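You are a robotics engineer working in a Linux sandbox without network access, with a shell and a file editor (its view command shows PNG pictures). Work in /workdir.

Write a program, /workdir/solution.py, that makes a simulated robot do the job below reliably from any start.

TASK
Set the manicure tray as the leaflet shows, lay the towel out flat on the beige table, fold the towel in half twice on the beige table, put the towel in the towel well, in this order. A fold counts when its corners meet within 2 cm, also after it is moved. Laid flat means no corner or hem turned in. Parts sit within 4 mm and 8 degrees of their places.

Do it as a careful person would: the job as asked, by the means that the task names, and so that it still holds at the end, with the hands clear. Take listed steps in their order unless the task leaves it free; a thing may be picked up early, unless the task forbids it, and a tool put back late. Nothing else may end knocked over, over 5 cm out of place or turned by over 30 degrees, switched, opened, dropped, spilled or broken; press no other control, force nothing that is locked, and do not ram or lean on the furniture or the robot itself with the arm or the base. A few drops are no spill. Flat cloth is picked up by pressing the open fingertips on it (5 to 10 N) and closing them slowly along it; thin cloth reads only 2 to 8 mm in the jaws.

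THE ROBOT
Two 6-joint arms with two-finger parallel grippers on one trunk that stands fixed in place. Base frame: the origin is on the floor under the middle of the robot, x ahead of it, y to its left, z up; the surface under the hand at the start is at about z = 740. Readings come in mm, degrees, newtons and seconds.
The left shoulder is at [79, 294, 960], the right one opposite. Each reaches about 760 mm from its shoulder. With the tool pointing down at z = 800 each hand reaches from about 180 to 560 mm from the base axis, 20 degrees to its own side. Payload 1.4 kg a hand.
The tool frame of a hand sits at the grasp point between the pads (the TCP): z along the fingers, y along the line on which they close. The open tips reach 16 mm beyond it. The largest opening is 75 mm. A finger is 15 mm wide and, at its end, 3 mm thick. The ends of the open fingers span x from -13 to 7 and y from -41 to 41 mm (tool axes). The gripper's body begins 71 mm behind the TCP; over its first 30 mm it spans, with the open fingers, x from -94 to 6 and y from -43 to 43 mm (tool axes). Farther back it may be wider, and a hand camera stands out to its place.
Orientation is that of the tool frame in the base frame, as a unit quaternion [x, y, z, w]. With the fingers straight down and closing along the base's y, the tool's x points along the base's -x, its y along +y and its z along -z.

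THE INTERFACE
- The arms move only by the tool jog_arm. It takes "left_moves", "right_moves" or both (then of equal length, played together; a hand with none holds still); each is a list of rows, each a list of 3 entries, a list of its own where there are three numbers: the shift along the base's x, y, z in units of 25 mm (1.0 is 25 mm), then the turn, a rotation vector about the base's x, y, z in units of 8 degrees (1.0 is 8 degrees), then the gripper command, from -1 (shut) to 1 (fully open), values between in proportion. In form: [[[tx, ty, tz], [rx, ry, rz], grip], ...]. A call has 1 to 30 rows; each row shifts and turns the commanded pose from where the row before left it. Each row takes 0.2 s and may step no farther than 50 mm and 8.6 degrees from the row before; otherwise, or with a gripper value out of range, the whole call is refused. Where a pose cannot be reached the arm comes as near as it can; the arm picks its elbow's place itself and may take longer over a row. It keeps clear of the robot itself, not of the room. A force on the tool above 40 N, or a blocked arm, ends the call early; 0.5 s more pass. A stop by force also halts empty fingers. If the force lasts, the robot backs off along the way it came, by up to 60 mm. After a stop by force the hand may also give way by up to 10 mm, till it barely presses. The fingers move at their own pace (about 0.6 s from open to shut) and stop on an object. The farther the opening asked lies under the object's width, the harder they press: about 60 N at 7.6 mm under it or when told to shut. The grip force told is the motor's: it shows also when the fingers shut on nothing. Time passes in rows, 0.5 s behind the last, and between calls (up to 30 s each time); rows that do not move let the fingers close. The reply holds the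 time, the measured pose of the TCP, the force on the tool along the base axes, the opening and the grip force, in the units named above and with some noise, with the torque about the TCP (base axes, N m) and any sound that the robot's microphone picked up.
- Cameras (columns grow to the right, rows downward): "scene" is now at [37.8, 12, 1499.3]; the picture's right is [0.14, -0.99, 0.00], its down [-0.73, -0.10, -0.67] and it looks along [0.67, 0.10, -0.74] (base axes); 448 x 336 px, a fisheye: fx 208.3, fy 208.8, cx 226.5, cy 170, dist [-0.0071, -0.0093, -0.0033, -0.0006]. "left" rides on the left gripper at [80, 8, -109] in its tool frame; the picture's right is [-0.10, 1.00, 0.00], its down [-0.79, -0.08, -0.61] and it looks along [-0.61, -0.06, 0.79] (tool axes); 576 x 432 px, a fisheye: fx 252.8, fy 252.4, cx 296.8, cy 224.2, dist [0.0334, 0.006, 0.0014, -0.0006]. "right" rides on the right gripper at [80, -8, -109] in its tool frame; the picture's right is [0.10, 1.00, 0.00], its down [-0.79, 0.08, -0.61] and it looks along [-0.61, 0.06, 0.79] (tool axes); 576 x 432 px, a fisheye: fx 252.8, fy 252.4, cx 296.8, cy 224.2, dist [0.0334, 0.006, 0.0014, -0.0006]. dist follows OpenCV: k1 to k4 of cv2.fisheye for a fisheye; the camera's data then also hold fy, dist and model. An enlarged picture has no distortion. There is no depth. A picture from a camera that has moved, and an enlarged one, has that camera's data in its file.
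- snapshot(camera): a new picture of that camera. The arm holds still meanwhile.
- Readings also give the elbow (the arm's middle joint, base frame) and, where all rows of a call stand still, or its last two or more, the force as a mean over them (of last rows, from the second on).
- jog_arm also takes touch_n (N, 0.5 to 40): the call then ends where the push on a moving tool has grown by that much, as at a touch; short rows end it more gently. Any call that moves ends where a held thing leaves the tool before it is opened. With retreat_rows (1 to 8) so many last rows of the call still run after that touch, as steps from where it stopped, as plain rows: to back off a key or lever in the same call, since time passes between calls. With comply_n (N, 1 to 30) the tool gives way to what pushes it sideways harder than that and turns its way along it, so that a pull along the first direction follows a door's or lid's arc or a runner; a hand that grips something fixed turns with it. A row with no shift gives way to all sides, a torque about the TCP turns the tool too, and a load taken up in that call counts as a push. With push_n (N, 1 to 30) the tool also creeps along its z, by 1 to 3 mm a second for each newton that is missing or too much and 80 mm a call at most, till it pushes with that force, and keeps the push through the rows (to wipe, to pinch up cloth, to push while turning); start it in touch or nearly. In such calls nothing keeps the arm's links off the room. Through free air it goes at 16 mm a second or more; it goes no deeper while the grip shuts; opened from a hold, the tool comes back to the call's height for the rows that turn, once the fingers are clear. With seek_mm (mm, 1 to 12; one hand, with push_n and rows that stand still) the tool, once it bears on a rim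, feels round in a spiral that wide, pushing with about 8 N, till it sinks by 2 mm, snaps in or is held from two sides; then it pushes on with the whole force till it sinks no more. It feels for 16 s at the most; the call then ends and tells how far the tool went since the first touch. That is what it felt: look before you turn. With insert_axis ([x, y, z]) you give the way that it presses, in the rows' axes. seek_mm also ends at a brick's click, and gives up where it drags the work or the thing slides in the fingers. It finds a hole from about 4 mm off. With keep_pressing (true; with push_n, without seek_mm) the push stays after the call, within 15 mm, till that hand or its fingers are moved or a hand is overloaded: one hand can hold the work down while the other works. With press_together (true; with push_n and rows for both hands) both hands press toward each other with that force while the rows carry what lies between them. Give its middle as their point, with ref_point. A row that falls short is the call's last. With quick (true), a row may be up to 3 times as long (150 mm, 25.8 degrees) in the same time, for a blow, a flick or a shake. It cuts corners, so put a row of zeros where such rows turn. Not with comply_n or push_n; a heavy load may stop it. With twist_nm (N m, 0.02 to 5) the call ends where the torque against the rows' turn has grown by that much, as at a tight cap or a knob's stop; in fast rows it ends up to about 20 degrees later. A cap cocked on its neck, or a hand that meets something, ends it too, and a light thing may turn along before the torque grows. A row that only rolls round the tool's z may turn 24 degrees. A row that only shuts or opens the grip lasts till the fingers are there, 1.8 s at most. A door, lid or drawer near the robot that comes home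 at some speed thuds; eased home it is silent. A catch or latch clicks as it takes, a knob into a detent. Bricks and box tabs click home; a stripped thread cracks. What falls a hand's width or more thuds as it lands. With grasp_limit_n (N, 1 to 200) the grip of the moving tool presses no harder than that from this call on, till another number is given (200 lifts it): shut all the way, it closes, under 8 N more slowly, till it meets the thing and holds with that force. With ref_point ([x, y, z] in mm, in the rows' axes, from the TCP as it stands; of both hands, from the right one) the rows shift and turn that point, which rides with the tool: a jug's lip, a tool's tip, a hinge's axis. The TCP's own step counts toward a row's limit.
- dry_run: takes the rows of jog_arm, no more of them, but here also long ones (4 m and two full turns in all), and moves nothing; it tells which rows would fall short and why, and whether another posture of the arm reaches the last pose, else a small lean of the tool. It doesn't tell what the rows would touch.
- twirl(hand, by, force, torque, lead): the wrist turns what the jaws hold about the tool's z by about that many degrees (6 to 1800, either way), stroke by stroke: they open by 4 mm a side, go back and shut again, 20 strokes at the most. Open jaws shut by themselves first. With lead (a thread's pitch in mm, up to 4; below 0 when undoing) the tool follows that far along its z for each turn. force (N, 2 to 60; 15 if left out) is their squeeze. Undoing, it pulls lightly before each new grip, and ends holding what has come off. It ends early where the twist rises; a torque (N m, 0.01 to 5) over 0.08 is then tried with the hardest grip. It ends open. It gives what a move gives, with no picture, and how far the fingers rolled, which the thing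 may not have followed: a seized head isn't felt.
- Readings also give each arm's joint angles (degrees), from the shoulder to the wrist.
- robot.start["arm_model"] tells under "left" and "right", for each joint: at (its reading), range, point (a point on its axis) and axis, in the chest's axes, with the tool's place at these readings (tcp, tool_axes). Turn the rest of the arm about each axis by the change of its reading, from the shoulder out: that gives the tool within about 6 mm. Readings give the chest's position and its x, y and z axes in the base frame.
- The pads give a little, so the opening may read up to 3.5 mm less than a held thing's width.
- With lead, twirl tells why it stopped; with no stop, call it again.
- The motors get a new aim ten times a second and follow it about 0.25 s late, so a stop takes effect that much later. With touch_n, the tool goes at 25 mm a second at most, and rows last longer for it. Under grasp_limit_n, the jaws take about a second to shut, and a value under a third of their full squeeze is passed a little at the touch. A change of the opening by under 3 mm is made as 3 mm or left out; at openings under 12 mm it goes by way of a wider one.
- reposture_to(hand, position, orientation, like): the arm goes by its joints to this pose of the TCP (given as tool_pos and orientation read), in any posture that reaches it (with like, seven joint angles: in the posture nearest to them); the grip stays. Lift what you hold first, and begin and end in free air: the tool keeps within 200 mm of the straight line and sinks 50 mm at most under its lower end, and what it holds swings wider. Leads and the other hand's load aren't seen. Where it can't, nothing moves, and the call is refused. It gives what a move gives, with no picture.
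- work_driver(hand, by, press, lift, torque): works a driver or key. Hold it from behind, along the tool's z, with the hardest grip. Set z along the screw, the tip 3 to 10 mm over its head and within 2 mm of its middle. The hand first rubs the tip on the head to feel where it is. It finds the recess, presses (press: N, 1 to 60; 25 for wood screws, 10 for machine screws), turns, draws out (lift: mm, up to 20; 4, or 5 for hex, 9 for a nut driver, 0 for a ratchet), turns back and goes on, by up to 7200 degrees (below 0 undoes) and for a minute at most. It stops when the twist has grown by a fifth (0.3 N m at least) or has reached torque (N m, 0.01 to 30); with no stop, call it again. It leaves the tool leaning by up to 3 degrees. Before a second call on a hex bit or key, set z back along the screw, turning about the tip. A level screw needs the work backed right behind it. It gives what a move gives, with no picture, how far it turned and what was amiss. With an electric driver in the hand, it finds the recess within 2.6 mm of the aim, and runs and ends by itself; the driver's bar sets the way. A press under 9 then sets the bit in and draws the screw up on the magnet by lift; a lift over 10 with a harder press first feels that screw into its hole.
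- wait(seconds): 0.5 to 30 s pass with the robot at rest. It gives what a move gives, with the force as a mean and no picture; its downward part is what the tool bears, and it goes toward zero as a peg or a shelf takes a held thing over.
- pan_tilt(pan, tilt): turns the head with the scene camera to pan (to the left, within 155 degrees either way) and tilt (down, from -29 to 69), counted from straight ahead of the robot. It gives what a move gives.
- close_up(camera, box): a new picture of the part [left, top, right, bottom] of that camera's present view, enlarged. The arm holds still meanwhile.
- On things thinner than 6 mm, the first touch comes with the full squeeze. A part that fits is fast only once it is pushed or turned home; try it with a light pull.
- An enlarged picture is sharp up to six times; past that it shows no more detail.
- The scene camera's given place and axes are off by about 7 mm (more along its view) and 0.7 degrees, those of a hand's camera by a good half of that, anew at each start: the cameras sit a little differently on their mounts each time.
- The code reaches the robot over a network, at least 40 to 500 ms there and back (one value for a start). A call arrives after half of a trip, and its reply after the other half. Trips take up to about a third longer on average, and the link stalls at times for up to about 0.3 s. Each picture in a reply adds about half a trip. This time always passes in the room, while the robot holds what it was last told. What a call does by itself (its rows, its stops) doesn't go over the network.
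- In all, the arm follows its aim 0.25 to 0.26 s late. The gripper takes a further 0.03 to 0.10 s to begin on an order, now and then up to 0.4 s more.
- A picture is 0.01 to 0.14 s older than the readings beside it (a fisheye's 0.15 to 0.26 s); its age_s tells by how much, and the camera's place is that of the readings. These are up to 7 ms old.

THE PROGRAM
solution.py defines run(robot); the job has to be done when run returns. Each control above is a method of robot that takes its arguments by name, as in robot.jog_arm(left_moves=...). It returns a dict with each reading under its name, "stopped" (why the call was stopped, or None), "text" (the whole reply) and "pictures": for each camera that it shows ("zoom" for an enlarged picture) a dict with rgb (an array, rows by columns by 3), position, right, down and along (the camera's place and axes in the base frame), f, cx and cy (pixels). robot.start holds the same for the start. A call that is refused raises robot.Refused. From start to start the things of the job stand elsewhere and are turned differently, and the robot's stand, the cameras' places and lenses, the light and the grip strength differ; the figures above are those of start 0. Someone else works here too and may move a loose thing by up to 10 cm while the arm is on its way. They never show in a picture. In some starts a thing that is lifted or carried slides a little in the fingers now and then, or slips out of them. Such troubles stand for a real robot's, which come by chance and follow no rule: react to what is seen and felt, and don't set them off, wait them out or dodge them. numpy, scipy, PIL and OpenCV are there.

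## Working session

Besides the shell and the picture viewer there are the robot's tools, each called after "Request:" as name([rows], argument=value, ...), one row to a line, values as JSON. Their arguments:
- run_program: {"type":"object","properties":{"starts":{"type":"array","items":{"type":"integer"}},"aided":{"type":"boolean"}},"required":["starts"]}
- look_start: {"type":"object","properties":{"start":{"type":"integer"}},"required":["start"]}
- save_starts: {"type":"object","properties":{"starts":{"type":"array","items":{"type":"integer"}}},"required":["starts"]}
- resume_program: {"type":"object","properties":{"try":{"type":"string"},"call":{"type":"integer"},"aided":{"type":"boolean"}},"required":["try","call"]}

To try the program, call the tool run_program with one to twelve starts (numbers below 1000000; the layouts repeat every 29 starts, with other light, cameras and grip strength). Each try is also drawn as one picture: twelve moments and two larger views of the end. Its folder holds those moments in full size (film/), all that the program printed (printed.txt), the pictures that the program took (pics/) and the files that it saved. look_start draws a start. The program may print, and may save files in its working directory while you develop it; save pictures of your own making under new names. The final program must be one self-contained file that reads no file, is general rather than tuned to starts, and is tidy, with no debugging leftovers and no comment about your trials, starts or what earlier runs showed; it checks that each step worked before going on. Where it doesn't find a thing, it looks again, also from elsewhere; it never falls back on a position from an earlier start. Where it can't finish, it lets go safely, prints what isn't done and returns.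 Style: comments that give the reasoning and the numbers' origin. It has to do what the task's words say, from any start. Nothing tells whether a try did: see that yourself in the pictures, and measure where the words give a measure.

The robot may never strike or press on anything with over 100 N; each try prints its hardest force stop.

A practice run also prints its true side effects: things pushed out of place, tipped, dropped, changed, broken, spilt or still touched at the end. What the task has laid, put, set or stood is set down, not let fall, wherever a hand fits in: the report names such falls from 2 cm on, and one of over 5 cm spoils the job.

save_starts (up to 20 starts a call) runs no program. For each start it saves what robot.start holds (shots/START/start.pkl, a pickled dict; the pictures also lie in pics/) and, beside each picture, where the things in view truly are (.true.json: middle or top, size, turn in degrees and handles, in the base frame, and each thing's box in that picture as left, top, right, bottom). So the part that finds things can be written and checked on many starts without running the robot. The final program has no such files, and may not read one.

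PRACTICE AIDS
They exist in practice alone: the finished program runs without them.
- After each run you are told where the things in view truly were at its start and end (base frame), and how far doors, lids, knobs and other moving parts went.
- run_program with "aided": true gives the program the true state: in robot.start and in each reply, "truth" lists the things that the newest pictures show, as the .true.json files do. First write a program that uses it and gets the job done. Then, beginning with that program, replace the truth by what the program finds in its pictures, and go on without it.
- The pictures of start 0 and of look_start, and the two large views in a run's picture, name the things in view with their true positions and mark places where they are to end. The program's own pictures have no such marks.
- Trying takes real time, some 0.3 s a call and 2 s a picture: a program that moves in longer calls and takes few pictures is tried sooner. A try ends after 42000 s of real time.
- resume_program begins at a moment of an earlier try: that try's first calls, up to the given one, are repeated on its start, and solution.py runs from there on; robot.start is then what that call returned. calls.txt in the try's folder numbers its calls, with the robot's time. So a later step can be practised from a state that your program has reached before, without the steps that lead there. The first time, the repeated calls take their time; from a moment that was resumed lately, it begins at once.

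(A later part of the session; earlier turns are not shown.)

```bash
cd /workdir; cat src/e_arm.py src/f_room.py
```

```text
class Trouble(Exception):
    """A step did not work; the caller looks again and retries, or gives up."""


class NoWay(Trouble):
    """A move was not begun, because no clear way for it was found."""


def between(a, b, t):
    """The pose a fraction t of the way from pose a to pose b."""
    return a[0] + (b[0] - a[0]) * t, rot(rotvec(b[1] @ a[1].T) * t) @ a[1]


def pose_gap(a, b):
    cos = (np.sum(a[1] * b[1]) - 1) / 2
    return np.linalg.norm(b[0] - a[0]), math.degrees(math.acos(max(-1.0, min(1.0, cos))))


def line(poses, step, turn=6.0):
    """Poses along straight lines through the given ones, one for each row of 0.2 s."""
    out = []
    for a, b in zip(poses[:-1], poses[1:]):
        mm, deg = pose_gap(a, b)
        n = int(max(mm / step, deg / turn)) + 1
        out += [between(a, b, (i + 1) / n) for i in range(n)]
    return out


def grip_for(opening):
    return float(np.clip(opening / 37.5 - 1, -1, 1))


# Friction leaves each joint about this many degrees behind its command, and each
# gives way like a spring of so many N m per radian; both were read off the arm.
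FRICTION_LAG = np.array([0.25, 1.1, 0.9, 0.7, 0.85, 0.85])
STIFFNESS = np.array([80.0, 80.0, 80.0, 10.0, 10.0, 10.0])
EMPTY = 1.5                                     # jaws that read less than this hold nothing
TIP = 16.0                                      # the fingertips' reach beyond the TCP
# Corrections of an arm, all found anew from pictures of the tray: six joint zeros, their
# play and their sag (degrees), the shift (mm) and lean (degrees) of the arm's foot, and the
# shift and turn of the camera on its mount. Their usual values, and their spread:
CORRECTION_START = np.r_[np.zeros(6), -0.16, -0.08, -0.03, -0.02, -0.12, -0.08,
                         -0.1, 0.25, 0.35, -0.85, -0.5, 0.0, 0.0, 0.0, 0.0, 0.0, -1.0, np.zeros(6)]
CORRECTION_SPREAD = np.r_[[3.0] * 6, [0.06] * 6, [0.3] * 6, [5.0] * 3, [0.4] * 2, [3.5] * 3, [0.35] * 3]


def corrected_joints(q, lean, fix):
    """True joint angles from those read: each joint sags in step with the weight's lever on it."""
    r = np.radians(q)
    pitch = r[1] + r[2] + r[3]
    lever = np.array([r[0], math.sin(r[1]), math.cos(r[1] + r[2]), math.sin(pitch), math.sin(r[4]) * math.cos(pitch),
                      math.sin(pitch) * math.sin(r[5]) + math.cos(pitch) * math.cos(r[5]) * math.sin(r[4])])
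    return q + fix[:6] + fix[6:12] * lean + fix[12:18] * lever


def footing(hand, fix):
    """Turn and shift that take the arm's own frame to the frame of the table."""
    foot, R = np.array([60.0, 300.0 * SIDE[hand], 900.0]), rx(fix[21]) @ ry(fix[22])
    return R, foot + fix[18:21] - R @ foot


def drive(plans, **options):
    """Plays commanded joint angles and grips, {arm: (commands, grips)}, for one arm or both."""
    arms = list(plans)
    todo = [{arm: (forward(arm.hand, plans[arm][0][k]), float(plans[arm][1][k])) for arm in arms}
            for k in range(len(plans[arms[0]][0]))]
    while todo:
        steps, last = [], {arm: (arm.command, arm.grip) for arm in arms}
        for step in todo:
            # A row may be 50 mm and 8.6 degrees long at the most.
            n = int(max(max(mm / 48.0, deg / 8.3) for mm, deg in (pose_gap(last[arm][0], step[arm][0]) for arm in arms))) + 1
            steps += [{arm: (between(last[arm][0], step[arm][0], (i + 1) / n), step[arm][1]) for arm in arms} for i in range(n)]
            last = step
        count = math.ceil(len(steps) / math.ceil(len(steps) / 30))
        moves = {arm.hand + "_moves": jog_rows(arm.command, [step[arm] for step in steps[:count]]) for arm in arms}
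        reply = arms[0].robot.jog_arm(**moves, **options)
        for arm in arms:
            arm.command, arm.grip = steps[count - 1][arm]
            arm.read(reply)
        why = reply.get("stopped") or next((text for name, text in reply.items() if "out of reach" in name), None)
        if why:
            for arm in (arms[0], arms[0].other):
                arm.resume(reply)
            # Cloth that settles in the jaws ends a call just as a thing that falls out does.
            if "left the tool" not in why or min(arm.opening for arm in arms) < EMPTY:
                raise Trouble("the arm stopped: %s" % why)
            count = int(re.search(r"row (\d+)", why).group(1))
        todo = steps[count:]


def allowed(ways):
    """Whether the robot's self-check passes these runs of true joint angles, {arm: joints}."""
    moves = {}
    for arm, joints in ways.items():
        picks = np.linspace(0, len(joints) - 1, min(len(joints), 30)).round().astype(int)
        moves[arm.hand + "_moves"] = jog_rows(arm.command, [(forward(arm.hand, arm.to_reading(joints[k])), arm.grip) for k in picks])
    try:
        return "would meet" not in arm.robot.dry_run(**moves)["text"]
    except arm.robot.Refused:
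        return True


def jog_rows(pose, steps):
    rows = []
    for (p, R), grip in steps:
        rows.append([((p - pose[0]) / 25).tolist(), (np.degrees(rotvec(R @ pose[1].T)) / 8).tolist(), grip])
        pose = p, R
    return rows


class Arm:
    """Moves one arm through true poses, making up for its reading errors and its friction."""

    def __init__(self, robot, hand):
        self.robot, self.hand, self.other = robot, hand, None
        self.set_fix(CORRECTION_START.copy())
        self.grip = 1.0
        self.load = np.zeros((0, 4))            # spheres (tool axes, radius) over what it carries
        self.command = self._read_pose(robot.start)
        self.lead = np.zeros(6)                 # how far the command runs ahead of each joint
        self.read(robot.start)
        view = View(robot.start["pictures"][hand])
        p, R = self.command
        self.mount = R.T @ (view.p - p), R.T @ view.R

    def set_fix(self, fix):
        self.fix, self.foot = fix, footing(self.hand, fix)

    def _read_pose(self, reply):
        return (np.array(reply[self.hand + "_tool_pos"], float),
                Rotation.from_quat(reply[self.hand + "_orientation"]).as_matrix())

    def read(self, reply):
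        self.reply = {name: value for name, value in reply.items() if name.startswith(self.hand)}
        self.q = inverse(self.hand, *self._read_pose(reply))
        self.lag = inverse(self.hand, *self.command) - self.q
        self.opening = float(reply[self.hand + "_opening"])
        self.force = np.array(reply[self.hand + "_contact_force"], float)

    def resume(self, reply):
        """A stop of either arm leaves both commands unknown; gives the present pose as a new one."""
        self.command, self.lead = self._read_pose(reply), np.zeros(6)
        try:
            reply = self.robot.reposture_to(hand=self.hand, position=self.command[0].tolist(),
                                            orientation=list(reply[self.hand + "_orientation"]),
                                            like=list(reply[self.hand + "_joint angles"]))
        except self.robot.Refused:
            pass
        self.read(reply)

    @property
    def lean(self):
        """Which way each joint's play is taken up, from -1 to 1."""
        return np.clip(self.lag / (0.6 * FRICTION_LAG), -1, 1)

    def joints(self):
        return corrected_joints(self.q, self.lean, self.fix)

    def forward(self, q):
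        p, axes = forward(self.hand, np.asarray(q))
        return p @ self.foot[0].T + self.foot[1], self.foot[0] @ axes

    def inverse(self, p, axes):
        return inverse(self.hand, (p - self.foot[1]) @ self.foot[0], self.foot[0].T @ axes)

    def pose(self):
        return self.forward(self.joints())

    def heading(self, p):
        return math.degrees(math.atan2(p[1] - 300.0 * SIDE[self.hand], p[0] - 60.0))

    def camera_in_tool(self, fix=None):
        fix = self.fix if fix is None else fix
        return self.mount[0] + fix[23:26], rot(np.radians(fix[26:29])) @ self.mount[1]

    def to_reading(self, q_true, lean=0.0):
        return q_true - (corrected_joints(q_true, lean, self.fix) - q_true)

    def margin(self, q):
        """Degrees left to the nearest joint limit at true joint angles, less for poses out of reach."""
        return joint_margin(q - self.fix[:6])

    def commands(self, joints, start=None):
        """Commands that lead each joint through true angles by most of its friction lag."""
        out, last = [], self.joints() if start is None else start
        for q in joints:
            moving = np.abs(q - last) > 0.04
            self.lead = np.where(moving, 0.8 * FRICTION_LAG * np.sign(q - last), self.lead)
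            last = np.where(moving, q, last)
            out.append(np.clip(self.to_reading(q, self.lead / FRICTION_LAG) + self.lead, JOINT_LOW + [1, 1, 20, 1, 1, 1], JOINT_HIGH - 1))
        return out

    def play(self, joints, opening=None, still=1, **options):
        commands = self.commands(joints)
        commands += commands[-1:] * still
        drive({self: (commands, [self.grip if opening is None else grip_for(opening)] * len(commands))}, **options)

    def solve(self, poses):
        joints = self.inverse(*map(np.array, zip(*poses)))
        if self.margin(joints).min() < -2:
            raise NoWay("a pose on the way is out of reach")
        return list(joints)

    def through(self, poses, step=25.0, turn=6.0, opening=None, still=1, **options):
        """Straight lines from where the tool is through true poses; step is mm a row."""
        self.play(self.solve(line([self.pose()] + list(poses), step, turn)), opening, still, **options)

    def curve(self, corners, step=35.0, start=None):
        """Joint angles on straight lines in joint space, easing in and out."""
        joints, last = [], self.joints() if start is None else start
        for q in corners:
            mm, deg = pose_gap(forward(self.hand, last), forward(self.hand, q))
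            n = int(1.3 * max(mm / step, deg / 7.0, np.abs(q - last).max() / 8.0)) + 1
            joints += [last + (q - last) * (k - 0.08 * math.sin(2 * math.pi * k)) for k in np.arange(1, n + 1) / n]
            last = q
        return joints

    def swing(self, corners, opening=None, step=35.0):
        self.play(self.curve(corners, step), opening)

    def settle(self, p, R, mm=0.8, tries=5):
        """Brings the tool at rest to a true pose in free air, joint by joint."""
        want = self.solve([(p, R)])[0]
        for _ in range(tries):
            far, deg = pose_gap(self.pose(), (p, R))
            if far < mm and deg < 0.6 * mm:
                break
            miss = want - self.joints()
            # A joint that is already pulled the right way needs only the missing
            # angle; one that has to turn back must cross its dead band first.
            pulled = self.lag * np.sign(miss) > 0.6 * FRICTION_LAG
            lead = np.where(pulled, self.lag, 0.8 * FRICTION_LAG * np.sign(miss))
            there = np.abs(miss) < np.array([0.05, 0.05, 0.06, 0.12, 0.15, 0.25])
            self.lead = np.where(there, 0.7 * self.lag, lead)
            drive({self: ([self.q + np.where(there, 0.0, miss) + self.lead] * 2, [self.grip] * 2)})
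        return pose_gap(self.pose(), (p, R))[0]

    def pressing(self, force):
        """How far each joint's command must run ahead to push with this force at the fingertips."""
        q = self.joints()
        p, R = self.forward(q + np.vstack([np.zeros(6), 0.01 * np.eye(6)]))
        tips = p + R[..., 2] * TIP
        torque = (tips[1:] - tips[0]) @ np.asarray(force, float) / math.radians(0.01) / 1000
        return np.degrees(torque / STIFFNESS)

    def jaws(self, opening, rows=2, **options):
        """Sets the opening in mm while the arm holds still."""
        self.grip = grip_for(opening)
        still = [[[0, 0, 0], [0, 0, 0], self.grip]] * rows
        self.read(self.robot.jog_arm(**{self.hand + "_moves": still}, **options))
        return self.opening

    def _placed(self, pic):
        view = View(pic)
        p, R = self.pose()
        mount_p, mount_R = self.camera_in_tool()
        view.p, view.R = p + R @ mount_p, R @ mount_R
        return view

    def look(self):
        """A picture from the hand's camera, with the camera's corrected place."""
        return self._placed(self.robot.snapshot(camera=self.hand)["pictures"][self.hand])

    def look_closely(self, view, points, border=12):
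        """An enlarged picture of the part of a view that holds these points."""
        box = box_around(view, points, border, 96)
        return self._placed(self.robot.close_up(camera=self.hand, box=box)["pictures"]["zoom"])


def box_around(view, points, border, least):
    """A square box inside the picture; least is the side at which enlarging stays sharp."""
    px = view.project(points)
    low, high = px.min(0), px.max(0)
    size = np.array(view.rgb.shape[1::-1], float)
    half = min(max((high - low).max() / 2 + border, least / 2), size.min() / 2 - 1)
    middle = np.clip((low + high) / 2, half, size - half - 1)
    return [int(round(v)) for v in np.r_[middle - half, middle + half]]


def hand_shape():
    """Spheres (x, y, z, radius; tool axes) over the shut gripper, and how each moves as it opens.

    A finger is a wedge: its back edge slants to x = -94 and it thickens from 3 to 33 mm."""
    spheres = []
    for z, back in ((16, -9), (8, -14), (-1, -21), (-10, -30), (-19, -40), (-28, -52), (-37, -70), (-46, -94), (-57, -94)):
        for x in np.linspace(back, 6, int((6 - back) / 13) + 2):
            spheres += [(x, side * y, z, 0, side) for y in (0, 3 + 0.4 * (16 - z)) for side in (-0.5, 0.5)]
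    spheres = [(x, 2 * y, z, r, side) for x, y, z, r, side in spheres]
    spheres += [(x, y, -73, 14, 0) for x in (-82, -56, -30, -6) for y in (-33, -11, 11, 33)]       # rail
    spheres += [(-44, 0, z, 31, 0) for z in (-100, -130, -160)] + [(-82, 0, -100, 18, 0)]          # motors
    spheres += [(x, 0, -124, 12, 0) for x in (10, 35, 60)] + [(88, y, -120, 17, 0) for y in (-8, 8)]  # camera
    return np.array(spheres, float)


HAND_SHAPE = hand_shape()
LOW_THINGS = ("board", "file holder", "pusher holder", "tray")


def arm_shapes(arm, joints, opening):
    """Spheres over the hand, what it carries and the links, for each set of joint angles.

    The centres come twice: where they truly are, and where the robot reads them to be."""
    own = np.vstack([HAND_SHAPE[:, :3] + HAND_SHAPE[:, 4:] * [0, opening, 0], arm.load[:, :3]])
    both = np.array([joints, np.subtract(joints, arm.fix[:6])])
    p, R, (shoulder, elbow, joint, wrist, outward) = forward(arm.hand, both, links=True)
    links = [wrist + 35 * outward, wrist + 62 * outward, joint, joint + 45 * outward, (shoulder + 2 * elbow) / 3]
    links += [elbow + t * (joint - elbow) for t in (0.0, 0.2, 0.4, 0.6, 0.8)]
    centres = np.concatenate([own @ np.swapaxes(R, -1, -2) + p[..., None, :], np.stack(links, -2)], -2)
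    centres[0] = centres[0] @ arm.foot[0].T + arm.foot[1]
    return centres, np.r_[HAND_SHAPE[:, 3], arm.load[:, 3], 36, 36, 44, 36, 44, 52, 48, 44, 42, 42]


def gaps_to(solids, centres, radii):
    gaps, middles = np.full(len(centres), 999.0), centres[:, :len(HAND_SHAPE)].mean(1)
    for solid in solids:
        # The whole hand lies within 170 mm of its middle; farther things can only meet the links.
        near = solid.distance(middles) < 230
        gaps = np.minimum(gaps, (solid.distance(centres[:, -10:]) - radii[-10:]).min(1))
        if near.any():
            gaps[near] = np.minimum(gaps[near], (solid.distance(centres[near]) - radii).min(1))
    return gaps


def gaps_between(shapes, other):
    """Gaps from many postures of one arm to one of the other, less 10 mm for their sway.

    The robot's self-check keeps a hand some 20 to 30 mm farther off the other arm's links."""
    def coarse(centres, radii):
        # Every fifth of the fingers' points will do for this.
        some = (radii > 0) | (np.arange(len(radii)) % 5 == 0)
        return centres[..., some, :], (radii + np.r_[np.zeros(len(radii) - 10), [16] * 5, [26] * 5])[some]

    (own, radii), (far, far_radii) = coarse(*shapes), coarse(*other)
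    apart = [(spatial.distance.cdist(a.reshape(-1, 3), b) - far_radii).min(1) for a, b in zip(own, far)]
    return (np.min(apart, 0).reshape(-1, len(radii)) - radii).min(1) - 10


def nearness(gaps):
    """Cost of coming near things; under 6 mm it outweighs all else."""
    return 0.04 * np.clip(25 - gaps, 0, None) ** 2 + 1000 * (gaps < 6)


def strain(arm, joints):
    """Cost of coming near the joints' limits."""
    return 0.15 * np.clip(10 - arm.margin(np.asarray(joints)), 0, None) ** 2


class Solid:
    """A box, or a cylinder about its own z, that the arms keep clear of."""

    def __init__(self, centre, R, half, cylinder=False):
        self.centre, self.R, self.half, self.cylinder = np.array(centre, float), R, np.array(half, float), cylinder

    def distance(self, points):
        d = np.abs((points - self.centre) @ self.R)
        if self.cylinder:
            d = np.stack([np.hypot(d[..., 0], d[..., 1]) - self.half[0], d[..., 2] - self.half[2]], -1)
        else:
            d = d - self.half
        return np.linalg.norm(np.maximum(d, 0), axis=-1) + np.minimum(d.max(-1), 0)


def upright_box(low, high):
    return Solid((np.array(low) + high) / 2, np.eye(3), (np.array(high) - low) / 2)


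class Room:
    """What stands around the arms, and ways between it."""

    def __init__(self, arms):
        self.arms = arms
        self.solids = {}
        self.caution = 0.0
        # The robot's own beam, mast and arm feet, as far as its self-check keeps an arm off them.
        self.body = [upright_box([-100, -440, 745], [163, 440, 856]), Solid([10, 0, 1200], np.eye(3), [63, 63, 400], True)]
        self.body += [Solid([60, 300 * side, 920], np.eye(3), [60, 60, 75], True) for side in SIDE.values()]

    @contextlib.contextmanager
    def careful(self, mm):
        """Meanwhile every gap counts as so much less; for ways that the self-check has refused."""
        self.caution = mm
        try:
            yield
        finally:
            self.caution = 0.0

    def floor(self, points, margin):
        """Height of the table, or of the low things on it, under these points; edges count margin mm wider."""
        height = np.full(points.shape[:-1], TABLE_Z)
        for name in LOW_THINGS:
            if name in self.solids:
                solid = self.solids[name]
                own = (points[..., :2] - solid.centre[:2]) @ solid.R[:2, :2]
                height[(np.abs(own) < solid.half[:2] + margin).all(-1)] = solid.centre[2] + solid.half[2]
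                if name == "tray":
                    height[(np.abs(own - WELL_CENTRE) < WELL_HALF - margin).all(-1)] = TABLE_Z + TRAY_FLOOR
        return height

    def other_arm(self, arm):
        centres, radii = arm_shapes(arm.other, [arm.other.joints()], arm.other.opening)
        return centres[:, 0], radii

    def gaps(self, arm, joints, opening, skip=()):
        """For each set of joint angles the least distance to anything, the other arm included."""
        gaps, shapes = self.gaps_to_things(arm, joints, opening, skip)
        return np.minimum(gaps, gaps_between(shapes, self.other_arm(arm)) - self.caution)

    def gaps_to_things(self, arm, joints, opening, skip=()):
        (centres, read), radii = shapes = arm_shapes(arm, joints, opening)
        # The fingertips have to work near the table, so there the gap counts from their
        # own level: it is only asked that the rest of the hand stays higher up.
        slack = np.zeros(len(radii))
        slack[:len(HAND_SHAPE)] = np.clip(HAND_SHAPE[:, 2] + 40, 0, 56) * 0.5
        slack[len(HAND_SHAPE):len(HAND_SHAPE) + len(arm.load)] = 30
        # The self-check goes by the joints' readings, not by their true angles.
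        return np.min([(centres[..., 2] - radii + slack).min(1) - TABLE_Z,
                       gaps_to([solid for name, solid in self.solids.items() if name not in skip], centres, radii) - self.caution / 3,
                       gaps_to(self.body, centres, radii) + 12, gaps_to(self.body, read, radii) - 4 - self.caution], 0), shapes

    def route(self, arm, goal, opening, start=None, skip=(), keep=25.0):
        """Corners in joint space of a short way to goal that keeps so many mm off things.

        The shortest way through a set of likely and random postures is tried leg by leg."""
        start = arm.joints() if start is None else start
        ends = self.gaps(arm, [start, goal], opening, skip)
        ends_p = arm.forward([start, goal])[0]

        def clear(joints):
            away = np.linalg.norm(arm.forward(joints)[0][:, None] - ends_p, axis=2)
            need = np.minimum(keep, (np.minimum(ends, 12.0) - 3.0 + 0.1 * away).min(1))
            return self.gaps(arm, joints, opening, skip) >= need

        def raised(q, mm):
            p, R = arm.forward(q)
            for lean in (0, 15, 30):
                heading = rz(arm.heading(p))
                up = arm.inverse(p + mm * UP, heading @ ry(-lean) @ heading.T @ R)
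                if arm.margin(up) > 2:
                    return up
            return q

        if clear(arm.curve([goal], 25.0, start)).all():
            return [goal]
        rng = np.random.default_rng(0)
        vias = [raised(q, mm) for q in (start, (start + goal) / 2, goal) for mm in (40, 90, 160)]
        vias += [np.array([q[0], -10, -5, -20, 0, q[5]]) for q in (start, goal)]
        vias += [start + (goal - start) * rng.uniform() + rng.normal(0, 0.3 + k / 70, 6) * [20, 20, 20, 25, 20, 40]
                 - [0, 12, 0, 0, 0, 0] for k in range(90)]
        vias += [arm.inverse(p + rng.normal(0, 50, 3) + 50 * UP, R) for p, R in map(arm.forward, (start, goal)) for _ in range(25)]
        vias = np.array(vias)[arm.margin(np.array(vias)) > 2]
        nodes = np.vstack([start, goal, vias[clear(vias)]])
        cost = spatial.distance.squareform(spatial.distance.pdist(nodes * [1, 1, 1, 0.6, 0.6, 0.3]) + 8.0)
        tried = set()
        for _ in range(60):
            before = csgraph.dijkstra(cost, indices=1, return_predecessors=True)[1]
            if before[0] < 0:
                break
            way = [0]
            while way[-1] != 1:
                way.append(before[way[-1]])
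            for a, b in zip(way[:-1], way[1:]):
                if (a, b) not in tried and not clear(arm.curve([nodes[b]], 25.0, nodes[a])).all():
                    cost[a, b] = cost[b, a] = 0.0
                    break
                tried.add((a, b))
            else:
                return list(nodes[way[1:]])
        if keep < 25:
            raise NoWay("no clear way for the %s arm" % arm.hand)
        first, last = (self.way_out(arm, q, opening, skip) for q in (start, goal))
        return first[1:] + self.route(arm, last[-1], opening, first[-1], skip, 12.0) + last[-2::-1]

    def way_out(self, arm, q, opening, skip):
        """Small steps out of a tight place, each to where the arm is freest."""
        rng, way, gap = np.random.default_rng(0), [q], self.gaps(arm, [q], opening, skip)[0]
        for _ in range(14):
            tries = np.array([t for t in way[-1] + rng.normal(0, 1, (60, 6)) * [1.2, 1.5, 2, 3, 3, 4] if arm.margin(t) > 0] or way[-1:])
            gaps = self.gaps(arm, tries, opening, skip)
            if gap > 50 or gaps.max() <= gap:
                break
            way, gap = way + [tries[gaps.argmax()]], gaps.max()
        return way

    def travel(self, arm, goal, opening=None, step=35.0, skip=(), then=()):
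        """Goes to goal on a way that the self-check passes, as it must the joint angles that then follow."""
        for caution in (0.0, 12.0, 30.0):
            with self.careful(caution):
                corners = self.route(arm, goal, max(arm.opening, opening or 0.0), skip=skip)
            if allowed({arm: arm.curve(corners, step) + list(then)}):
                return arm.swing(corners, opening, step)
        raise NoWay("the %s arm would meet the robot itself" % arm.hand)
```

```bash
cd /workdir; cat src/g_rig.py; cat tools/devcloth.py; cat exp23.py; cat b.sh lg.sh
```

```text
def tray_pose(place):
    """Axes and origin of the tray from its x, y and turn."""
    return rz(place[2]), np.array([place[0], place[1], TABLE_Z])


def fit_tray(view, place, filled=(), search=0.0, near=False):
    R, p = tray_pose(place)
    fit = TrayFit(view, view.R.T @ R, view.R.T @ (p - view.p), filled)
    return (fit.search(search) if search else fit).refine(doubt=2.0 if near else 30.0)


def tray_place(fit):
    """The x, y and turn of the tray that a fit stands for."""
    R, p = fit.view.R @ fit.R, fit.view.p + fit.view.R @ fit.t
    return np.array([p[0], p[1], math.degrees(math.atan2(R[1, 0], R[0, 0]))])


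def commonest(pixels):
    """Log colour of the commonest hue among these pixels: that of the bare table."""
    colours = log_colour(pixels)
    chroma = colours[:, :2] - colours[:, 1:]
    near = spatial.distance.cdist(chroma[::10], chroma) < 0.05
    return np.median(colours[near[near.sum(1).argmax()]], 0)


class Plan:
    """A picture redrawn from straight above, true for things at height z."""

    def __init__(self, view, low, high, z, mm=1.0):
        self.low, self.mm = np.array(low, float), mm
        x, y = np.meshgrid(np.arange(low[0], high[0], mm), np.arange(low[1], high[1], mm))
        self.xy = np.dstack([x, y])
        px = view.project(np.dstack([x, y, np.full_like(x, z)]))
        self.seen = view.inside(px)
        self.rgb = cv2.remap(view.rgb, px.astype(np.float32), None, cv2.INTER_LINEAR)

    def to_mm(self, px):
        return self.low + np.asarray(px, float) * self.mm

    def to_px(self, xy):
        return (np.asarray(xy, float)[..., :2] - self.low) / self.mm


class Rig:
    """Both arms and the head camera, brought to one frame by pictures of the tray."""

    def __init__(self, robot):
        self.robot = robot
        self.arms = {hand: Arm(robot, hand) for hand in SIDE}
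        self.arms["left"].other, self.arms["right"].other = self.arms["right"], self.arms["left"]
        self.head_fix = np.zeros(3), np.eye(3)
        self.tray = None
        self.wide = None
        self.room = Room(self.arms)
        self.front = self.side = None

    def rest_joints(self, hand):
        """Raised and drawn back, where the arm hides nothing from the head camera."""
        return np.array([0.0, -45.0, 5.0, -35.0, 0.0, 0.0])

    def _head_view(self, pic):
        view = View(pic)
        view.p, view.R = view.p + view.R @ self.head_fix[0], view.R @ self.head_fix[1]
        return view

    def overview(self):
        self.wide = self._head_view(self.robot.snapshot(camera="scene")["pictures"]["scene"])
        return self.wide

    def close_view(self, points, border=4):
        box = box_around(self.wide, points, border, 74)
        return self._head_view(self.robot.close_up(camera="scene", box=box)["pictures"]["zoom"])

    def table_colour(self):
        plan = Plan(self.wide, (270, -600), (600, 400), TABLE_Z, 6.0)
        return commonest(plan.rgb[plan.seen])

    def tray_corners(self, place=None):
        R, p = tray_pose(self.tray if place is None else place)
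        return np.array([[a * TRAY_HALF[0], b * TRAY_HALF[1], TRAY_TOP]
                         for a, b in ((-1, -1), (1, -1), (1, 1), (-1, 1))]) @ R.T + p

    def find_tray(self, filled=()):
        """Finds the tray anywhere on the table from the head; returns its fit."""
        self.overview()
        plan = Plan(self.wide, (150, -500), (800, 450), TABLE_Z + TRAY_TOP, 4.0)
        c = log_colour(plan.rgb) - self.table_colour()
        # Wood is 0.33 warmer than the table; everything else here is cooler or far redder.
        wood = (np.abs(warmth(c) - 0.42) < 0.25) & (np.abs(c[..., 0] - c[..., 1] - 0.15) < 0.2)
        wood = wood.astype(np.float32)
        grid = np.dstack(np.meshgrid(np.arange(-55, 56), np.arange(-55, 56))) * plan.mm
        best = -1e9
        for turn in range(0, 180, 3):
            beyond = (np.abs(grid @ rz(turn)[:2, :2]) - TRAY_HALF).max(2)
            score = cv2.filter2D(wood, -1, (beyond < 0) - 1.0 * ((beyond > 4) & (beyond < 24)))
            if score.max() > best:
                best = score.max()
                place = np.r_[plan.to_mm(np.unravel_index(score.argmax(), score.shape)[::-1]), turn]
        view = self.close_view(self.tray_corners(place))
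        fits = [fit_tray(view, place + [0, 0, flip + d], filled).refine((14, 9, 6, 4, 3, 2, 2))
                for flip in (0, 180) for d in (-3, 0, 3)]
        fit = max(fits, key=lambda f: f.count)
        if fit.share < 0.55 or fit.count < 180:
            raise Trouble("the tray is not in view")
        return fit

    def find_table(self):
        """Finds the table's front and left edges, and with them the wall and the window sill.

        The wall stands 15 mm behind the left edge; the sill juts out by 50 mm."""
        view = self.close_view(np.array([[150.0, 100.0, TABLE_Z], [150.0, 620.0, TABLE_Z], [750.0, 620.0, TABLE_Z]]))
        plan = Plan(view, (120, 120), (700, 660), TABLE_Z, 2.0)
        c = cv2.GaussianBlur(log_colour(plan.rgb), (0, 0), 0.8)
        x, y = plan.xy[0, :, 0], plan.xy[:, 0, 1]
        # The grey wall is about 0.25 cooler than the table.
        cooler = np.median(warmth(c[:-8, x > 300]) - warmth(c[8:, x > 300]), 1) * (y[4:-4] > 340)
        if cooler.max() < 0.08:
            raise Trouble("the table's edge is not in view")
        self.side = float(y[4:-4][cooler > 0.9 * cooler.max()].mean()) - 4
        # In front, the table's rim is the last step from dark to light; beyond it only shadows vary.
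        light = c[y < self.side - 20].mean(2)
        lighter = np.percentile(light[:, 6:] - light[:, :-6], 35, axis=0) * (x[3:-3] < 340)
        peaks = (lighter == ndimage.maximum_filter1d(lighter, 7)) & (lighter > min(0.15, 0.9 * lighter.max()))
        self.front = float(x[3:-3][peaks].max())
        self.room.solids["wall"] = upright_box([-600, self.side + 12, 0], [1500, self.side + 500, 2500])
        self.room.solids["sill"] = upright_box([-600, self.side - 38, 985], [self.front + 200, self.side + 500, 1035])

    def set_tray(self, place):
        self.tray = place
        R, p = tray_pose(place)
        self.room.solids["tray"] = Solid(p, R, np.r_[TRAY_HALF, TRAY_TOP])

    def survey_poses(self, hand):
        """Varied poses, well above everything, from which the hand camera sees the tray."""
        rng, side, found = np.random.default_rng(0), SIDE[hand], []
        for _ in range(900):
            p = np.array([rng.uniform(230, 480), self.tray[1] + side * rng.uniform(-40, 260), rng.uniform(915, 960)])
            heading = math.degrees(math.atan2(p[1] - 300 * side, p[0] - 60))
            R = tool_R(heading, rng.uniform(-15, 30), rng.uniform(-20, 20)) @ rz(rng.uniform(-90, 90))
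            mount_p, mount_R = self.arms[hand].mount
            eye = p + R @ mount_p
            seen = (self.tray_corners() - eye) @ R @ mount_R
            # In the camera's axes the gripper hides what lies below the picture's middle.
            across, down = np.degrees(np.arctan2(seen[:, :2], seen[:, 2:])).T
            if (joint_margin(inverse(hand, p, R)) > 6 and eye[2] > 960 and max(eye[1], p[1], (p - R @ TCP_FROM_WRIST)[1]) < 300 and np.abs(across).max() < 62
                    and down.min() > -52 and down.mean() < -8):
                found.append(inverse(hand, p, R))
        found = [q for q, gap in zip(found, self.room.gaps(self.arms[hand], found, 75.0) if found else ()) if gap > 35]
        if len(found) < 12:
            raise Trouble("the tray cannot be seen from the %s hand" % hand)
        found, chosen = np.array(found), [0]
        scaled = found / found.std(0)
        while len(chosen) < 12:
            chosen.append(int(np.linalg.norm(scaled[:, None] - scaled[chosen], axis=2).min(1).argmax()))
        tour, left = [self.arms[hand].joints()], [found[i] for i in chosen]
        while left:
            tour.append(left.pop(int(np.argmin([np.linalg.norm(q - tour[-1]) for q in left]))))
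        return tour[1:]

    def _solve(self, samples):
        """Least squares for the tray's place and both arms' corrections."""
        hands, n = list(SIDE), len(CORRECTION_START)

        def misfit(x):
            tray_R, tray_p = tray_pose(x[:3])
            out = [(x[:3] - self.tray) / [15.0, 15.0, 1.5]]
            fixes = {hand: x[3 + i * n:3 + (i + 1) * n] for i, hand in enumerate(hands)}
            feet = {hand: footing(hand, fixes[hand]) for hand in hands}
            out += [(fix - CORRECTION_START) / CORRECTION_SPREAD for fix in fixes.values()]
            for hand, q, lean, fit_R, fit_t in samples:
                p, R = forward(hand, corrected_joints(q, lean, fixes[hand]))
                foot_R, foot_t = feet[hand]
                p, R = foot_R @ p + foot_t, foot_R @ R
                mount_p, mount_R = self.arms[hand].camera_in_tool(fixes[hand])
                seen_R = tray_R @ fit_R.T @ mount_R.T
                seen_p = tray_p - tray_R @ fit_R.T @ fit_t - seen_R @ mount_p
                # One picture tells the tool's pose to about 0.6 mm and 0.12 degrees.
                turn = seen_R @ R.T
                out += [(p - seen_p) / 0.6, np.degrees((turn - turn.T)[[2, 0, 1], [1, 2, 0]] / 2) / 0.12]
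            return np.concatenate(out)

        start = np.concatenate([self.tray] + [self.arms[hand].fix for hand in hands])
        result = optimize.least_squares(misfit, start, loss="soft_l1", f_scale=2.0, max_nfev=25, x_scale="jac")
        self.tray = result.x[:3]
        for i, hand in enumerate(hands):
            self.arms[hand].set_fix(result.x[3 + i * n:3 + (i + 1) * n])
        return 0.6 * np.linalg.norm(result.fun[3 + 2 * n:].reshape(-1, 6)[:, :3], axis=1)

    def _fix_head(self, fit):
        """Shifts and turns the head camera on its mount so that it sees the tray where it is."""
        view = fit.view
        R, p = tray_pose(self.tray)
        given_R, given_t = view.R.T @ R, view.R.T @ (p - view.p)
        turn = rotvec(fit.R @ given_R.T)
        seen = np.r_[fit.t - rot(turn) @ given_t, turn]
        # The mount is off by about 7 mm and 0.7 degrees; edges err together, hence the 0.1.
        prior = np.diag([1 / 7.0 ** 2] * 3 + [1 / 0.012 ** 2] * 3)
        d = np.linalg.solve(0.1 * fit.info + prior, 0.1 * fit.info @ seen)
        shift, turn = -rot(d[3:]).T @ d[:3], rot(d[3:]).T
        self.head_fix = self.head_fix[0] + self.head_fix[1] @ shift, self.head_fix[1] @ turn

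    def go_rest(self, hand):
        arm = self.arms[hand]
        if np.abs(arm.joints() - self.rest_joints(hand)).max() > 5:
            self.room.travel(arm, self.rest_joints(hand), step=45.0)
        # In free air friction explains 7 mm and 3.5 degrees; more means that the record of the command is off.
        if (np.array(pose_gap(arm.command, forward(hand, arm.q))) > (9.0, 4.5)).any():
            print("DBG resync", hand, pose_gap(arm.command, forward(hand, arm.q)))
            arm.resume(arm.reply)

    def rest_both(self):
        """The right arm goes first, as it may pen the left one in at the wall; else the other way round."""
        try:
            self.go_rest("right")
        except Trouble:
            self.go_rest("left")
            self.go_rest("right")
        self.go_rest("left")

    def calibrate(self):
        self.robot.pan_tilt(pan=0, tilt=60)
        self.rest_both()
        for _ in range(3):
            before = self.tray = tray_place(self.find_tray())
            samples = []
            for hand, arm in self.arms.items():
                for q in self.survey_poses(hand):
                    try:
                        self.room.travel(arm, q)
                    except Trouble:
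                        continue
                    arm.jaws(75, rows=2)
                    fit = fit_tray(arm.look(), before, search=7.0)
                    if fit.share > 0.65 and fit.count > 170:
                        samples.append((hand, arm.q, arm.lean, fit.R, fit.t))
                self.go_rest(hand)
            fit = self.find_tray()
            moved = np.abs(wrap(tray_place(fit) - before)) > [3.0, 3.0, 0.7]
            enough = all(sum(s[0] == hand for s in samples) >= 6 for hand in SIDE)
            if enough and not moved.any():
                misses = self._solve(samples)
                self.samples = samples
                self._fix_head(fit)
                print("DBG calib", len(samples), np.round(misses, 1), self.tray, before)
                self.overview()
                self.set_tray(self.tray)
                self.find_table()
                return
        raise Trouble("the cameras could not be set against the tray")
def show(robot,rig,tag,zoom=True):
    rig.overview(); t=robot.truth['towel']; c=np.array(t['own_corners'])
    if zoom:
        m=np.array(t['centre'],float); rig.close_view(m+np.array([[-200,-200,0],[200,200,0],[-200,200,0],[200,-200,0]]))
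    print(tag,'call',robot.n,'t',robot.t,c.astype(int).tolist(),'open',t['lies_open'],'top',t['top_z'],'sides',np.linalg.norm(c-np.roll(c,-1,0),axis=1).astype(int))
    return np.array([mine(rig,robot,p) for p in c])
def mine(rig,robot,p):
    t=robot.truth['manicure tray']; return rz(rig.tray[2]-t['yaw'])@(np.array(p,float)-[t['centre'][0],t['centre'][1],0])+[rig.tray[0],rig.tray[1],0]
def P(*a): return np.array(a,float)
def pinch(a,xy,R,opening=38,force=5,z=757):
    g=np.r_[xy[:2],z+40]; g0=opening/37.5-1
    a.through([(g+[0,0,50],R),(g,R)],grip=g0); a.settle(g,R,mm=2,tries=2)
    a.through([(np.r_[g[:2],z],R)],step=8,still=1)
    base=a.q+a.lag; d=a.pressing([0,0,-force])
    a._send([base+d*.5,base+d,base+d]+[base+d]*10,[g0]*3+list(np.linspace(g0,-1,8))+[-1,-1]); print('pinch',a.pose()[0],a.force,a.opening)
def load_cal(robot):
    rig=Rig(robot)
    for l,r,fix,head,tray in CALS:
        if np.linalg.norm(np.r_[l,r]-np.r_[robot.start['left_tool_pos'],robot.start['right_tool_pos']])<3:
            for a,f in zip(rig.arms.values(),fix): a.set_fix(np.array(f))
            rig.head_fix=tuple(np.array(h) for h in head); robot.pan_tilt(pan=0,tilt=60)
            rig.rest_both()
            rig.overview(); rig.set_tray(np.array(tray)); rig.find_table(); return rig
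    rig.calibrate(); checkpoint(robot,'cal',rig)
    pickle.dump((robot.start['left_tool_pos'],robot.start['right_tool_pos'],[a.fix for a in rig.arms.values()],rig.head_fix,rig.tray),open('cal.pkl','wb'))
    return rig
_n=[0]
def seen(robot,T,tag,o=None):
    o=o or T.look(); t=robot.truth['towel']; c=np.array([mine(T.rig,robot,p) for p in t['own_corners']])
    print(tag,'call',robot.n,'t',int(robot.t),c.astype(int).tolist(),'open',t['lies_open'],'top',t['top_z'],'sides',np.linalg.norm(c-np.roll(c,-1,0),axis=1).astype(int),'area',int(o.area/100),'rect',o.rectangle()[2].round())
    D=spatial.distance.pdist(c[:,:2])
    if 'fold' in tag or 'well' in tag: n=o.rectangle()[1]; print('   GAPS',D.round(),((c-c[c[:,2].argmin()])[:,:2]@np.c_[n,left_of(n)]).round().astype(int).tolist(),c[:,2].astype(int))
    im=T.plan.rgb.copy(); px=lambda p: tuple(T.plan.to_px(p).round().astype(int).tolist())
    for t in o.tips(): cv2.line(im,px(t.xy-4*t.inward),px(t.xy-16*t.inward),(0,255,0) if t.crisp else (255,255,0),2)
    for k,p in enumerate(c): cv2.circle(im,px(p),3+3*k,(255,0,0),1)
    im=np.ascontiguousarray(im.transpose(1,0,2)[::-1,::-1]); im=cv2.resize(im,None,fx=.7,fy=.7,interpolation=cv2.INTER_AREA); cv2.putText(im,tag,(3,14),0,.5,(255,255,255),1)
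    _n[0]+=1; cv2.imwrite('t%02d.png'%_n[0],im[...,::-1]); pickle.dump((T.plan.rgb,T.plan.low,o.points,c),open('t%02d.pkl'%_n[0],'wb'))
    return o,c
def corners(robot,rig): return np.array([mine(rig,robot,p) for p in robot.truth['towel']['own_corners']])
def rescue(T,e):
    print(' TROUBLE',e)
    for a in (T.left,T.right):
        p,R=a.pose()
        if p[2]<1150:
            a.jaws(40)
            try: a.through([(p+40*UP,R)])
            except Trouble: pass
def true_solids(rig,robot):
    for n,t in robot.truth.items():
        if n in ('manicure tray','towel','beige table','towel well') or 'centre' not in t: continue
        c=mine(rig,robot,t['centre']); s=np.array(t['size'])/2
        if t.get('tilt',0)>5: s[:]=s.max()
        rig.room.solids[n]=Solid(c,rz(t['yaw']),s)
    R,p=tray_pose(rig.tray)
    for n,h in dict(lotion=99,cleanser=84,block=85,file=110,cup=42,jar=44,pot=36,pusher=112).items():
        x,y,r,_=HOLES[n]; rig.room.solids['set '+n]=Solid(p+R@[x,y,6+h/2],R,[r+2,r+2,h/2],True)
def film(rig,tag):
    v=rig.overview(); im=cv2.resize(v.rgb[90:336,60:300],None,fx=1.5,fy=1.5,interpolation=cv2.INTER_CUBIC); cv2.putText(im,tag,(3,14),0,.5,(255,255,255),1)
    _n[0]+=1; cv2.imwrite('t%02d.png'%_n[0],im[...,::-1])
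def fences(a,b): m=at((a[:2]+b[:2])/2,0); return (m,unit(at(a[:2]-b[:2],0))),(m,unit(at(b[:2]-a[:2],0)))
def handpic(a,tag,size=60):
    v=a.look(); p,R=a.pose(); z=a.look_closely(v,p+R[:,2]*14+np.array([[size,0,0],[-size,0,0],[0,size,0],[0,-size,0]]),0)
    im=cv2.resize(z.rgb,(380,380),interpolation=cv2.INTER_AREA); cv2.putText(im,tag,(3,14),0,.5,(255,255,255),1)
    _n[0]+=1; cv2.imwrite('t%02d.png'%_n[0],im[...,::-1])

def spy(robot,T,pics=True):
    look=T.look; H=T.hands; pinch=H.pinch; k=[0]
    def look2(*a):
        o=look(*a); seen(robot,T,str(getattr(T,'last',None)),o); k[0]+=1; checkpoint(robot,'%d'%robot.n,T.rig); return o
    def pinch2(a,p,*args):
        w=pinch(a,p,*args); print(' pinch',a.hand,p.xy,'L',p.layers,'op',p.opening,'cost %.0f yaw %.0f tilt %.0f'%(p.cost,direction(p.R[:,1])-90,math.degrees(math.acos(min(1,-p.R[2,2])))),'->',w)
        if pics and p.layers: handpic(a,'%s L%d %.1f'%(a.hand,p.layers,w))
        return w
    T.look=look2; H.pinch=pinch2
def blockers(rig,arm,q,op=50,lim=45):
    C,r=arm_shapes(arm,[q],op); c=C[0,0]; out={n:(round((s.distance(c)-r).min()),int((s.distance(c)-r).argmin())) for n,s in list(rig.room.solids.items())+[('body%d'%k,b) for k,b in enumerate(rig.room.body)] if (s.distance(c)-r).min()<lim}
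    g=gaps_between((C,r),rig.room.other_arm(arm))[0]
    if g<lim: out['arm']=round(g)
    return out
def tell_stops(rig):
    global drive
    d=drive
    def drive(plans,**k):
        try: d(plans,**k)
        except Trouble as e:
            print('  STOP',str(e)[:150],[(a.hand,a.joints().round().tolist(),blockers(rig,a,a.joints(),a.opening)) for a in rig.arms.values()]); raise
def watch(robot,T):
    H=T.hands; let_go=H.let_go; carry=H.carry; last={}
    def carry2(ways,*a,**k):
        carry(ways,*a,**k)
        inward=a[1] if len(a)>1 else None
        for arm,w in ways.items():
            R=arm.pose()[1]; W=H.held[arm].turned(inward[arm]) if inward else R
            last[arm]='%s miss %s slant %.0f yaw %.0f'%(arm.hand[0],(H.holding(arm)-w[-1]).round().astype(int).tolist(),math.degrees(math.acos(min(1,R[2]@W[2]))),wrap(direction(R[:,1])-direction(W[:,1])))
    def let2(ways,*a,**k):
        if getattr(T,'last','') in ('first_fold','second_fold','put_in_well','lay_toward'):
            T.rig.overview(); print('  let',[last.get(x) for x in ways],[H.holding(x)[:2].round().astype(int).tolist() for x in ways],corners(robot,T.rig).round().astype(int).tolist())
        let_go(ways,*a,**k)
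    H.carry=carry2; H.let_go=let2
def capped(T,N):
    look=T.look; n=[0]
    def f(*a):
        o=look(*a); n[0]+=1
        if n[0]>=N and not a: raise SystemError('cap')
        return o
    T.look=f
def slide(T,xy,vec,force,top=7,opening=40):
    a=T.left; R=tool_R(wrap(direction(vec),180),0); p=at(xy,TABLE_Z+TIP+top)
    T.rig.room.travel(a,a.inverse(p+45*UP,R),opening); a.through([(p+12*UP,R)],step=12); a.settle(p+12*UP,R,mm=1.5,tries=2)
    way=a.commands(a.solve(line([a.pose(),(p,R)],4.0))); push=a.pressing([0,0,-force])
    drive({a:(way+[way[-1]+push*k for k in (.5,1,1)],[a.grip]*(len(way)+3))}); p0=a.pose()[0]; f0=a.force; aim=np.zeros(2); log=[]
    for _ in range(4):
        miss=vec-(a.pose()[0]-p0)[:2]
        if np.linalg.norm(miss)<1.5: break
        way=a.commands(a.solve(line([(p+at(aim,0),R),(p+at(aim+miss,0),R)],3.0)),a.inverse(p+at(aim,0),R)); aim=aim+miss
        drive({a:([q+push for q in way+way[-1:]*2],[a.grip]*(len(way)+2))}); log.append((a.pose()[0]-p0).round(1).tolist())
    here=a.pose()[0]; a.through([(here+10*UP,R),(here+45*UP,R)],step=5)
    print(' slide',xy,vec,force,'z %.1f'%(p0[2]-TABLE_Z-TIP),f0,log)
NAMES=dict(cleanser='cleanser bottle',lotion='hand lotion bottle',file='salon file',block='shine block',jar='cuticle cream jar',cup='soaking cup',pusher='cuticle pusher',pot='dappen pot')
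def pack(s): return dict(view=s.view.__dict__,table=s.table,doubt=s.doubt,fingers=s.fingers and (s.fingers[0].__dict__,s.fingers[1].astype(np.uint8)))
def pose_of(t): return t and (t.p,t.R,t.quality)
def record(robot,S,keep=True):
    F=S.finder; rig=S.rig; n=[0]; cur={}
    def dump(tag,**d):
        n[0]+=1
        if keep: pickle.dump(dict(d,solids={k:v.__dict__ for k,v in rig.room.solids.items()},tray=rig.tray,front=rig.front,side=rig.side,truth=dict(robot.truth)),open('r%03d_%s.pkl'%(n[0],tag),'wb'))
    def wrap_(o,name,f):
        g=getattr(o,name); setattr(o,name,lambda *a,**k: f(g,*a,**k))
    def vs(name,p):
        t=robot.truth[NAMES[name]]; return '%s tilt %.0f/%d q %.2f'%((p.middle-mine(rig,robot,t['centre'])).round().astype(int).tolist(),p.tilt,t['tilt'],p.quality) if p else None
    def search(g,name,sights,low,high):
        p=g(name,sights,low,high)
        if cur.get('sights') is not sights: cur['sights']=sights; dump('survey',sights=[pack(s) for s in sights],low=low,high=high)
        print(' found',name,vs(name,p)); return p
    wrap_(F,'search',search)
    def closer(g,*a): cur['close']=g(*a); return cur['close']
    wrap_(F,'closer',closer)
    def look_again(g,arm,name):
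        before=F.parts[name]; tag='set' if S.is_set(name) else 'pick'
        try: return g(arm,name)
        finally:
            p=F.parts[name]; dump(tag+'_'+name,sight=pack(cur['close']),guess=pose_of(before),found=pose_of(p),tool=arm.pose())
            print('  '+tag,'look',p and '%s tilt %.0f q %.2f'%(p.middle-before.middle,p.tilt,p.quality))
    wrap_(S,'look_again',look_again)
    def choose(g,name):
        t=time.process_time(); m=g(name); cur['name']=name; cur['log']=[]; z=m.part.R.T@m.pose[1]
        print(name,'t %d call %d'%(robot.t,robot.n),m.arm.hand,'cost %.0f lean %.0f width %.0f room %.0f'%(m.cost,math.degrees(math.atan2(-z[2,0],-z[2,2])),m.width,m.room),'STOP' if np.linalg.norm(m.goal.p-S.hole(name).p)>1 else '','cpu %.1f'%(time.process_time()-t)); return m
    wrap_(S,'choose',choose)
    def see_held(g,arm):
        before=S.held; s=g(arm); h=S.held; dump('held_'+cur['name'],sight=pack(cur['close']),guess=pose_of(before),found=pose_of(h),tool=arm.pose(),opening=arm.opening,filled=S.filled())
        print('  held op %.1f'%arm.opening,'foot',h.p-before.p,'turn',np.degrees(rotvec(h.R@before.R.T)),'y %.1f'%h.middle[1],'SAME' if h is before else ''); return s
    wrap_(S,'see_held',see_held)
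    def see_tray(g,sight,name):
        fit=fit_tray(sight.view,rig.tray,S.filled()+[name],near=True); R,p=sight.view.R@fit.R,sight.view.p+sight.view.R@fit.t
        print('  tray n %d share %.2f'%(fit.count,fit.share),S.hole(name,(R,p)).p-S.hole(name).p,np.degrees(rotvec(R@tray_pose(rig.tray)[0].T))); return g(sight,name)
    wrap_(S,'see_tray',see_tray)
    def lower(g,arm,p,R):
        ok=g(arm,p,R); print('  lower',ok,arm.pose()[0]-p,arm.force); return ok
    wrap_(S,'lower',lower)
def report(robot,S):
    S.rig.rest_both(); S.rig.overview(); S.rig.close_view(S.rig.tray_corners(),12); out=[]
    for n in ORDER:
        t=robot.truth[NAMES[n]]; d=mine(S.rig,robot,t['centre'])-S.hole(n).middle
        if np.linalg.norm(d)>3.5 or t['tilt']>5: out.append((n,d.round().tolist(),t['tilt']))
    print('PARTS t %d'%robot.t,'OK' if not out else out)
def run(robot):
    robot=Counted(robot); rig=load_cal(robot); tell_stops(rig); S=Setting(rig); record(robot,S); F=S.finder; t0=robot.t
    t=time.process_time(); L=F.find_furniture(); print('leaflet',L.p,'q %.2f'%L.quality,'board',F.board.p,'q %.2f'%F.board.quality,'cpu %.1f'%(time.process_time()-t))
    search=F.search; survey=F.survey; first=[True]
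    def search2(name,*a):
        p=search(name,*a); t=robot.truth[NAMES[name]]; c=mine(rig,robot,t['centre'])
        if t['tilt']<5 and (not p or p.quality<=SEEN or np.linalg.norm(p.middle-c)>12 or p.tilt>12):
            print('  USING TRUTH'); p=Thing(SHAPES[name],c-UP*SHAPES[name].height/2,rz(t['yaw']),0.5)
        return p
    F.search=search2
    cur=[None]; goes=[0]
    def survey2(names):
        goes[0]+=1
        if goes[0]>2 or robot.t-t0>520: raise SystemError('skip')
        if first[0]: first[0]=False; t=time.process_time(); r=survey(names); print('survey t %d cpu %.1f'%(robot.t,time.process_time()-t)); return r
        if not F.parts.get(cur[0]): return survey([cur[0]]) if cur[0] in names else []
        return []
    F.survey=survey2
    for n in ORDER:
        cur[0]=n; goes[0]=0
        try:
            if not S.set_part(n): print('GAVE UP',n)
        except SystemError: print('SKIPPED',n)
    report(robot,S)
#!/bin/bash
cd /workdir; python - > /tmp/cals.py <<'E'
import glob,pickle,numpy as np
L=lambda x: x.tolist() if isinstance(x,np.ndarray) else [L(y) for y in x] if isinstance(x,(list,tuple)) else x
d={f.split('start')[1].split('/')[0]:L(pickle.load(open(f,'rb'))) for f in sorted(glob.glob('runs/*/cal.pkl'))}
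print('CALS=%r'%list(d.values()))
E
cat /tmp/cals.py tools/devcloth.py $1 > /tmp/e.py; python tools/build.py /tmp/e.py $2
#!/bin/bash
# lg.sh [grep -v pattern] [starts]: short logs of the latest batch
cd /workdir; n=$(ls runs | tail -1 | cut -c1-3); date; X=${1:-'^ pinch'}; shift; for d in $(if [ $# = 0 ]; then ls -d runs/${n}_*; else for s in $@; do echo runs/${n}_start$s; done; fi); do echo "== $d"; grep -v '^DBG' $d/log.txt | sed -E 's/ \[\[.*\]\] open/ open/; s/ sides \[[^]]*\]//; s/, /,/g; s/ call [0-9]+//' | grep -Ev "$X" | cut -c1-${W:-200}; grep -A30 Traceback $d/printed.txt | tail -4; done
```

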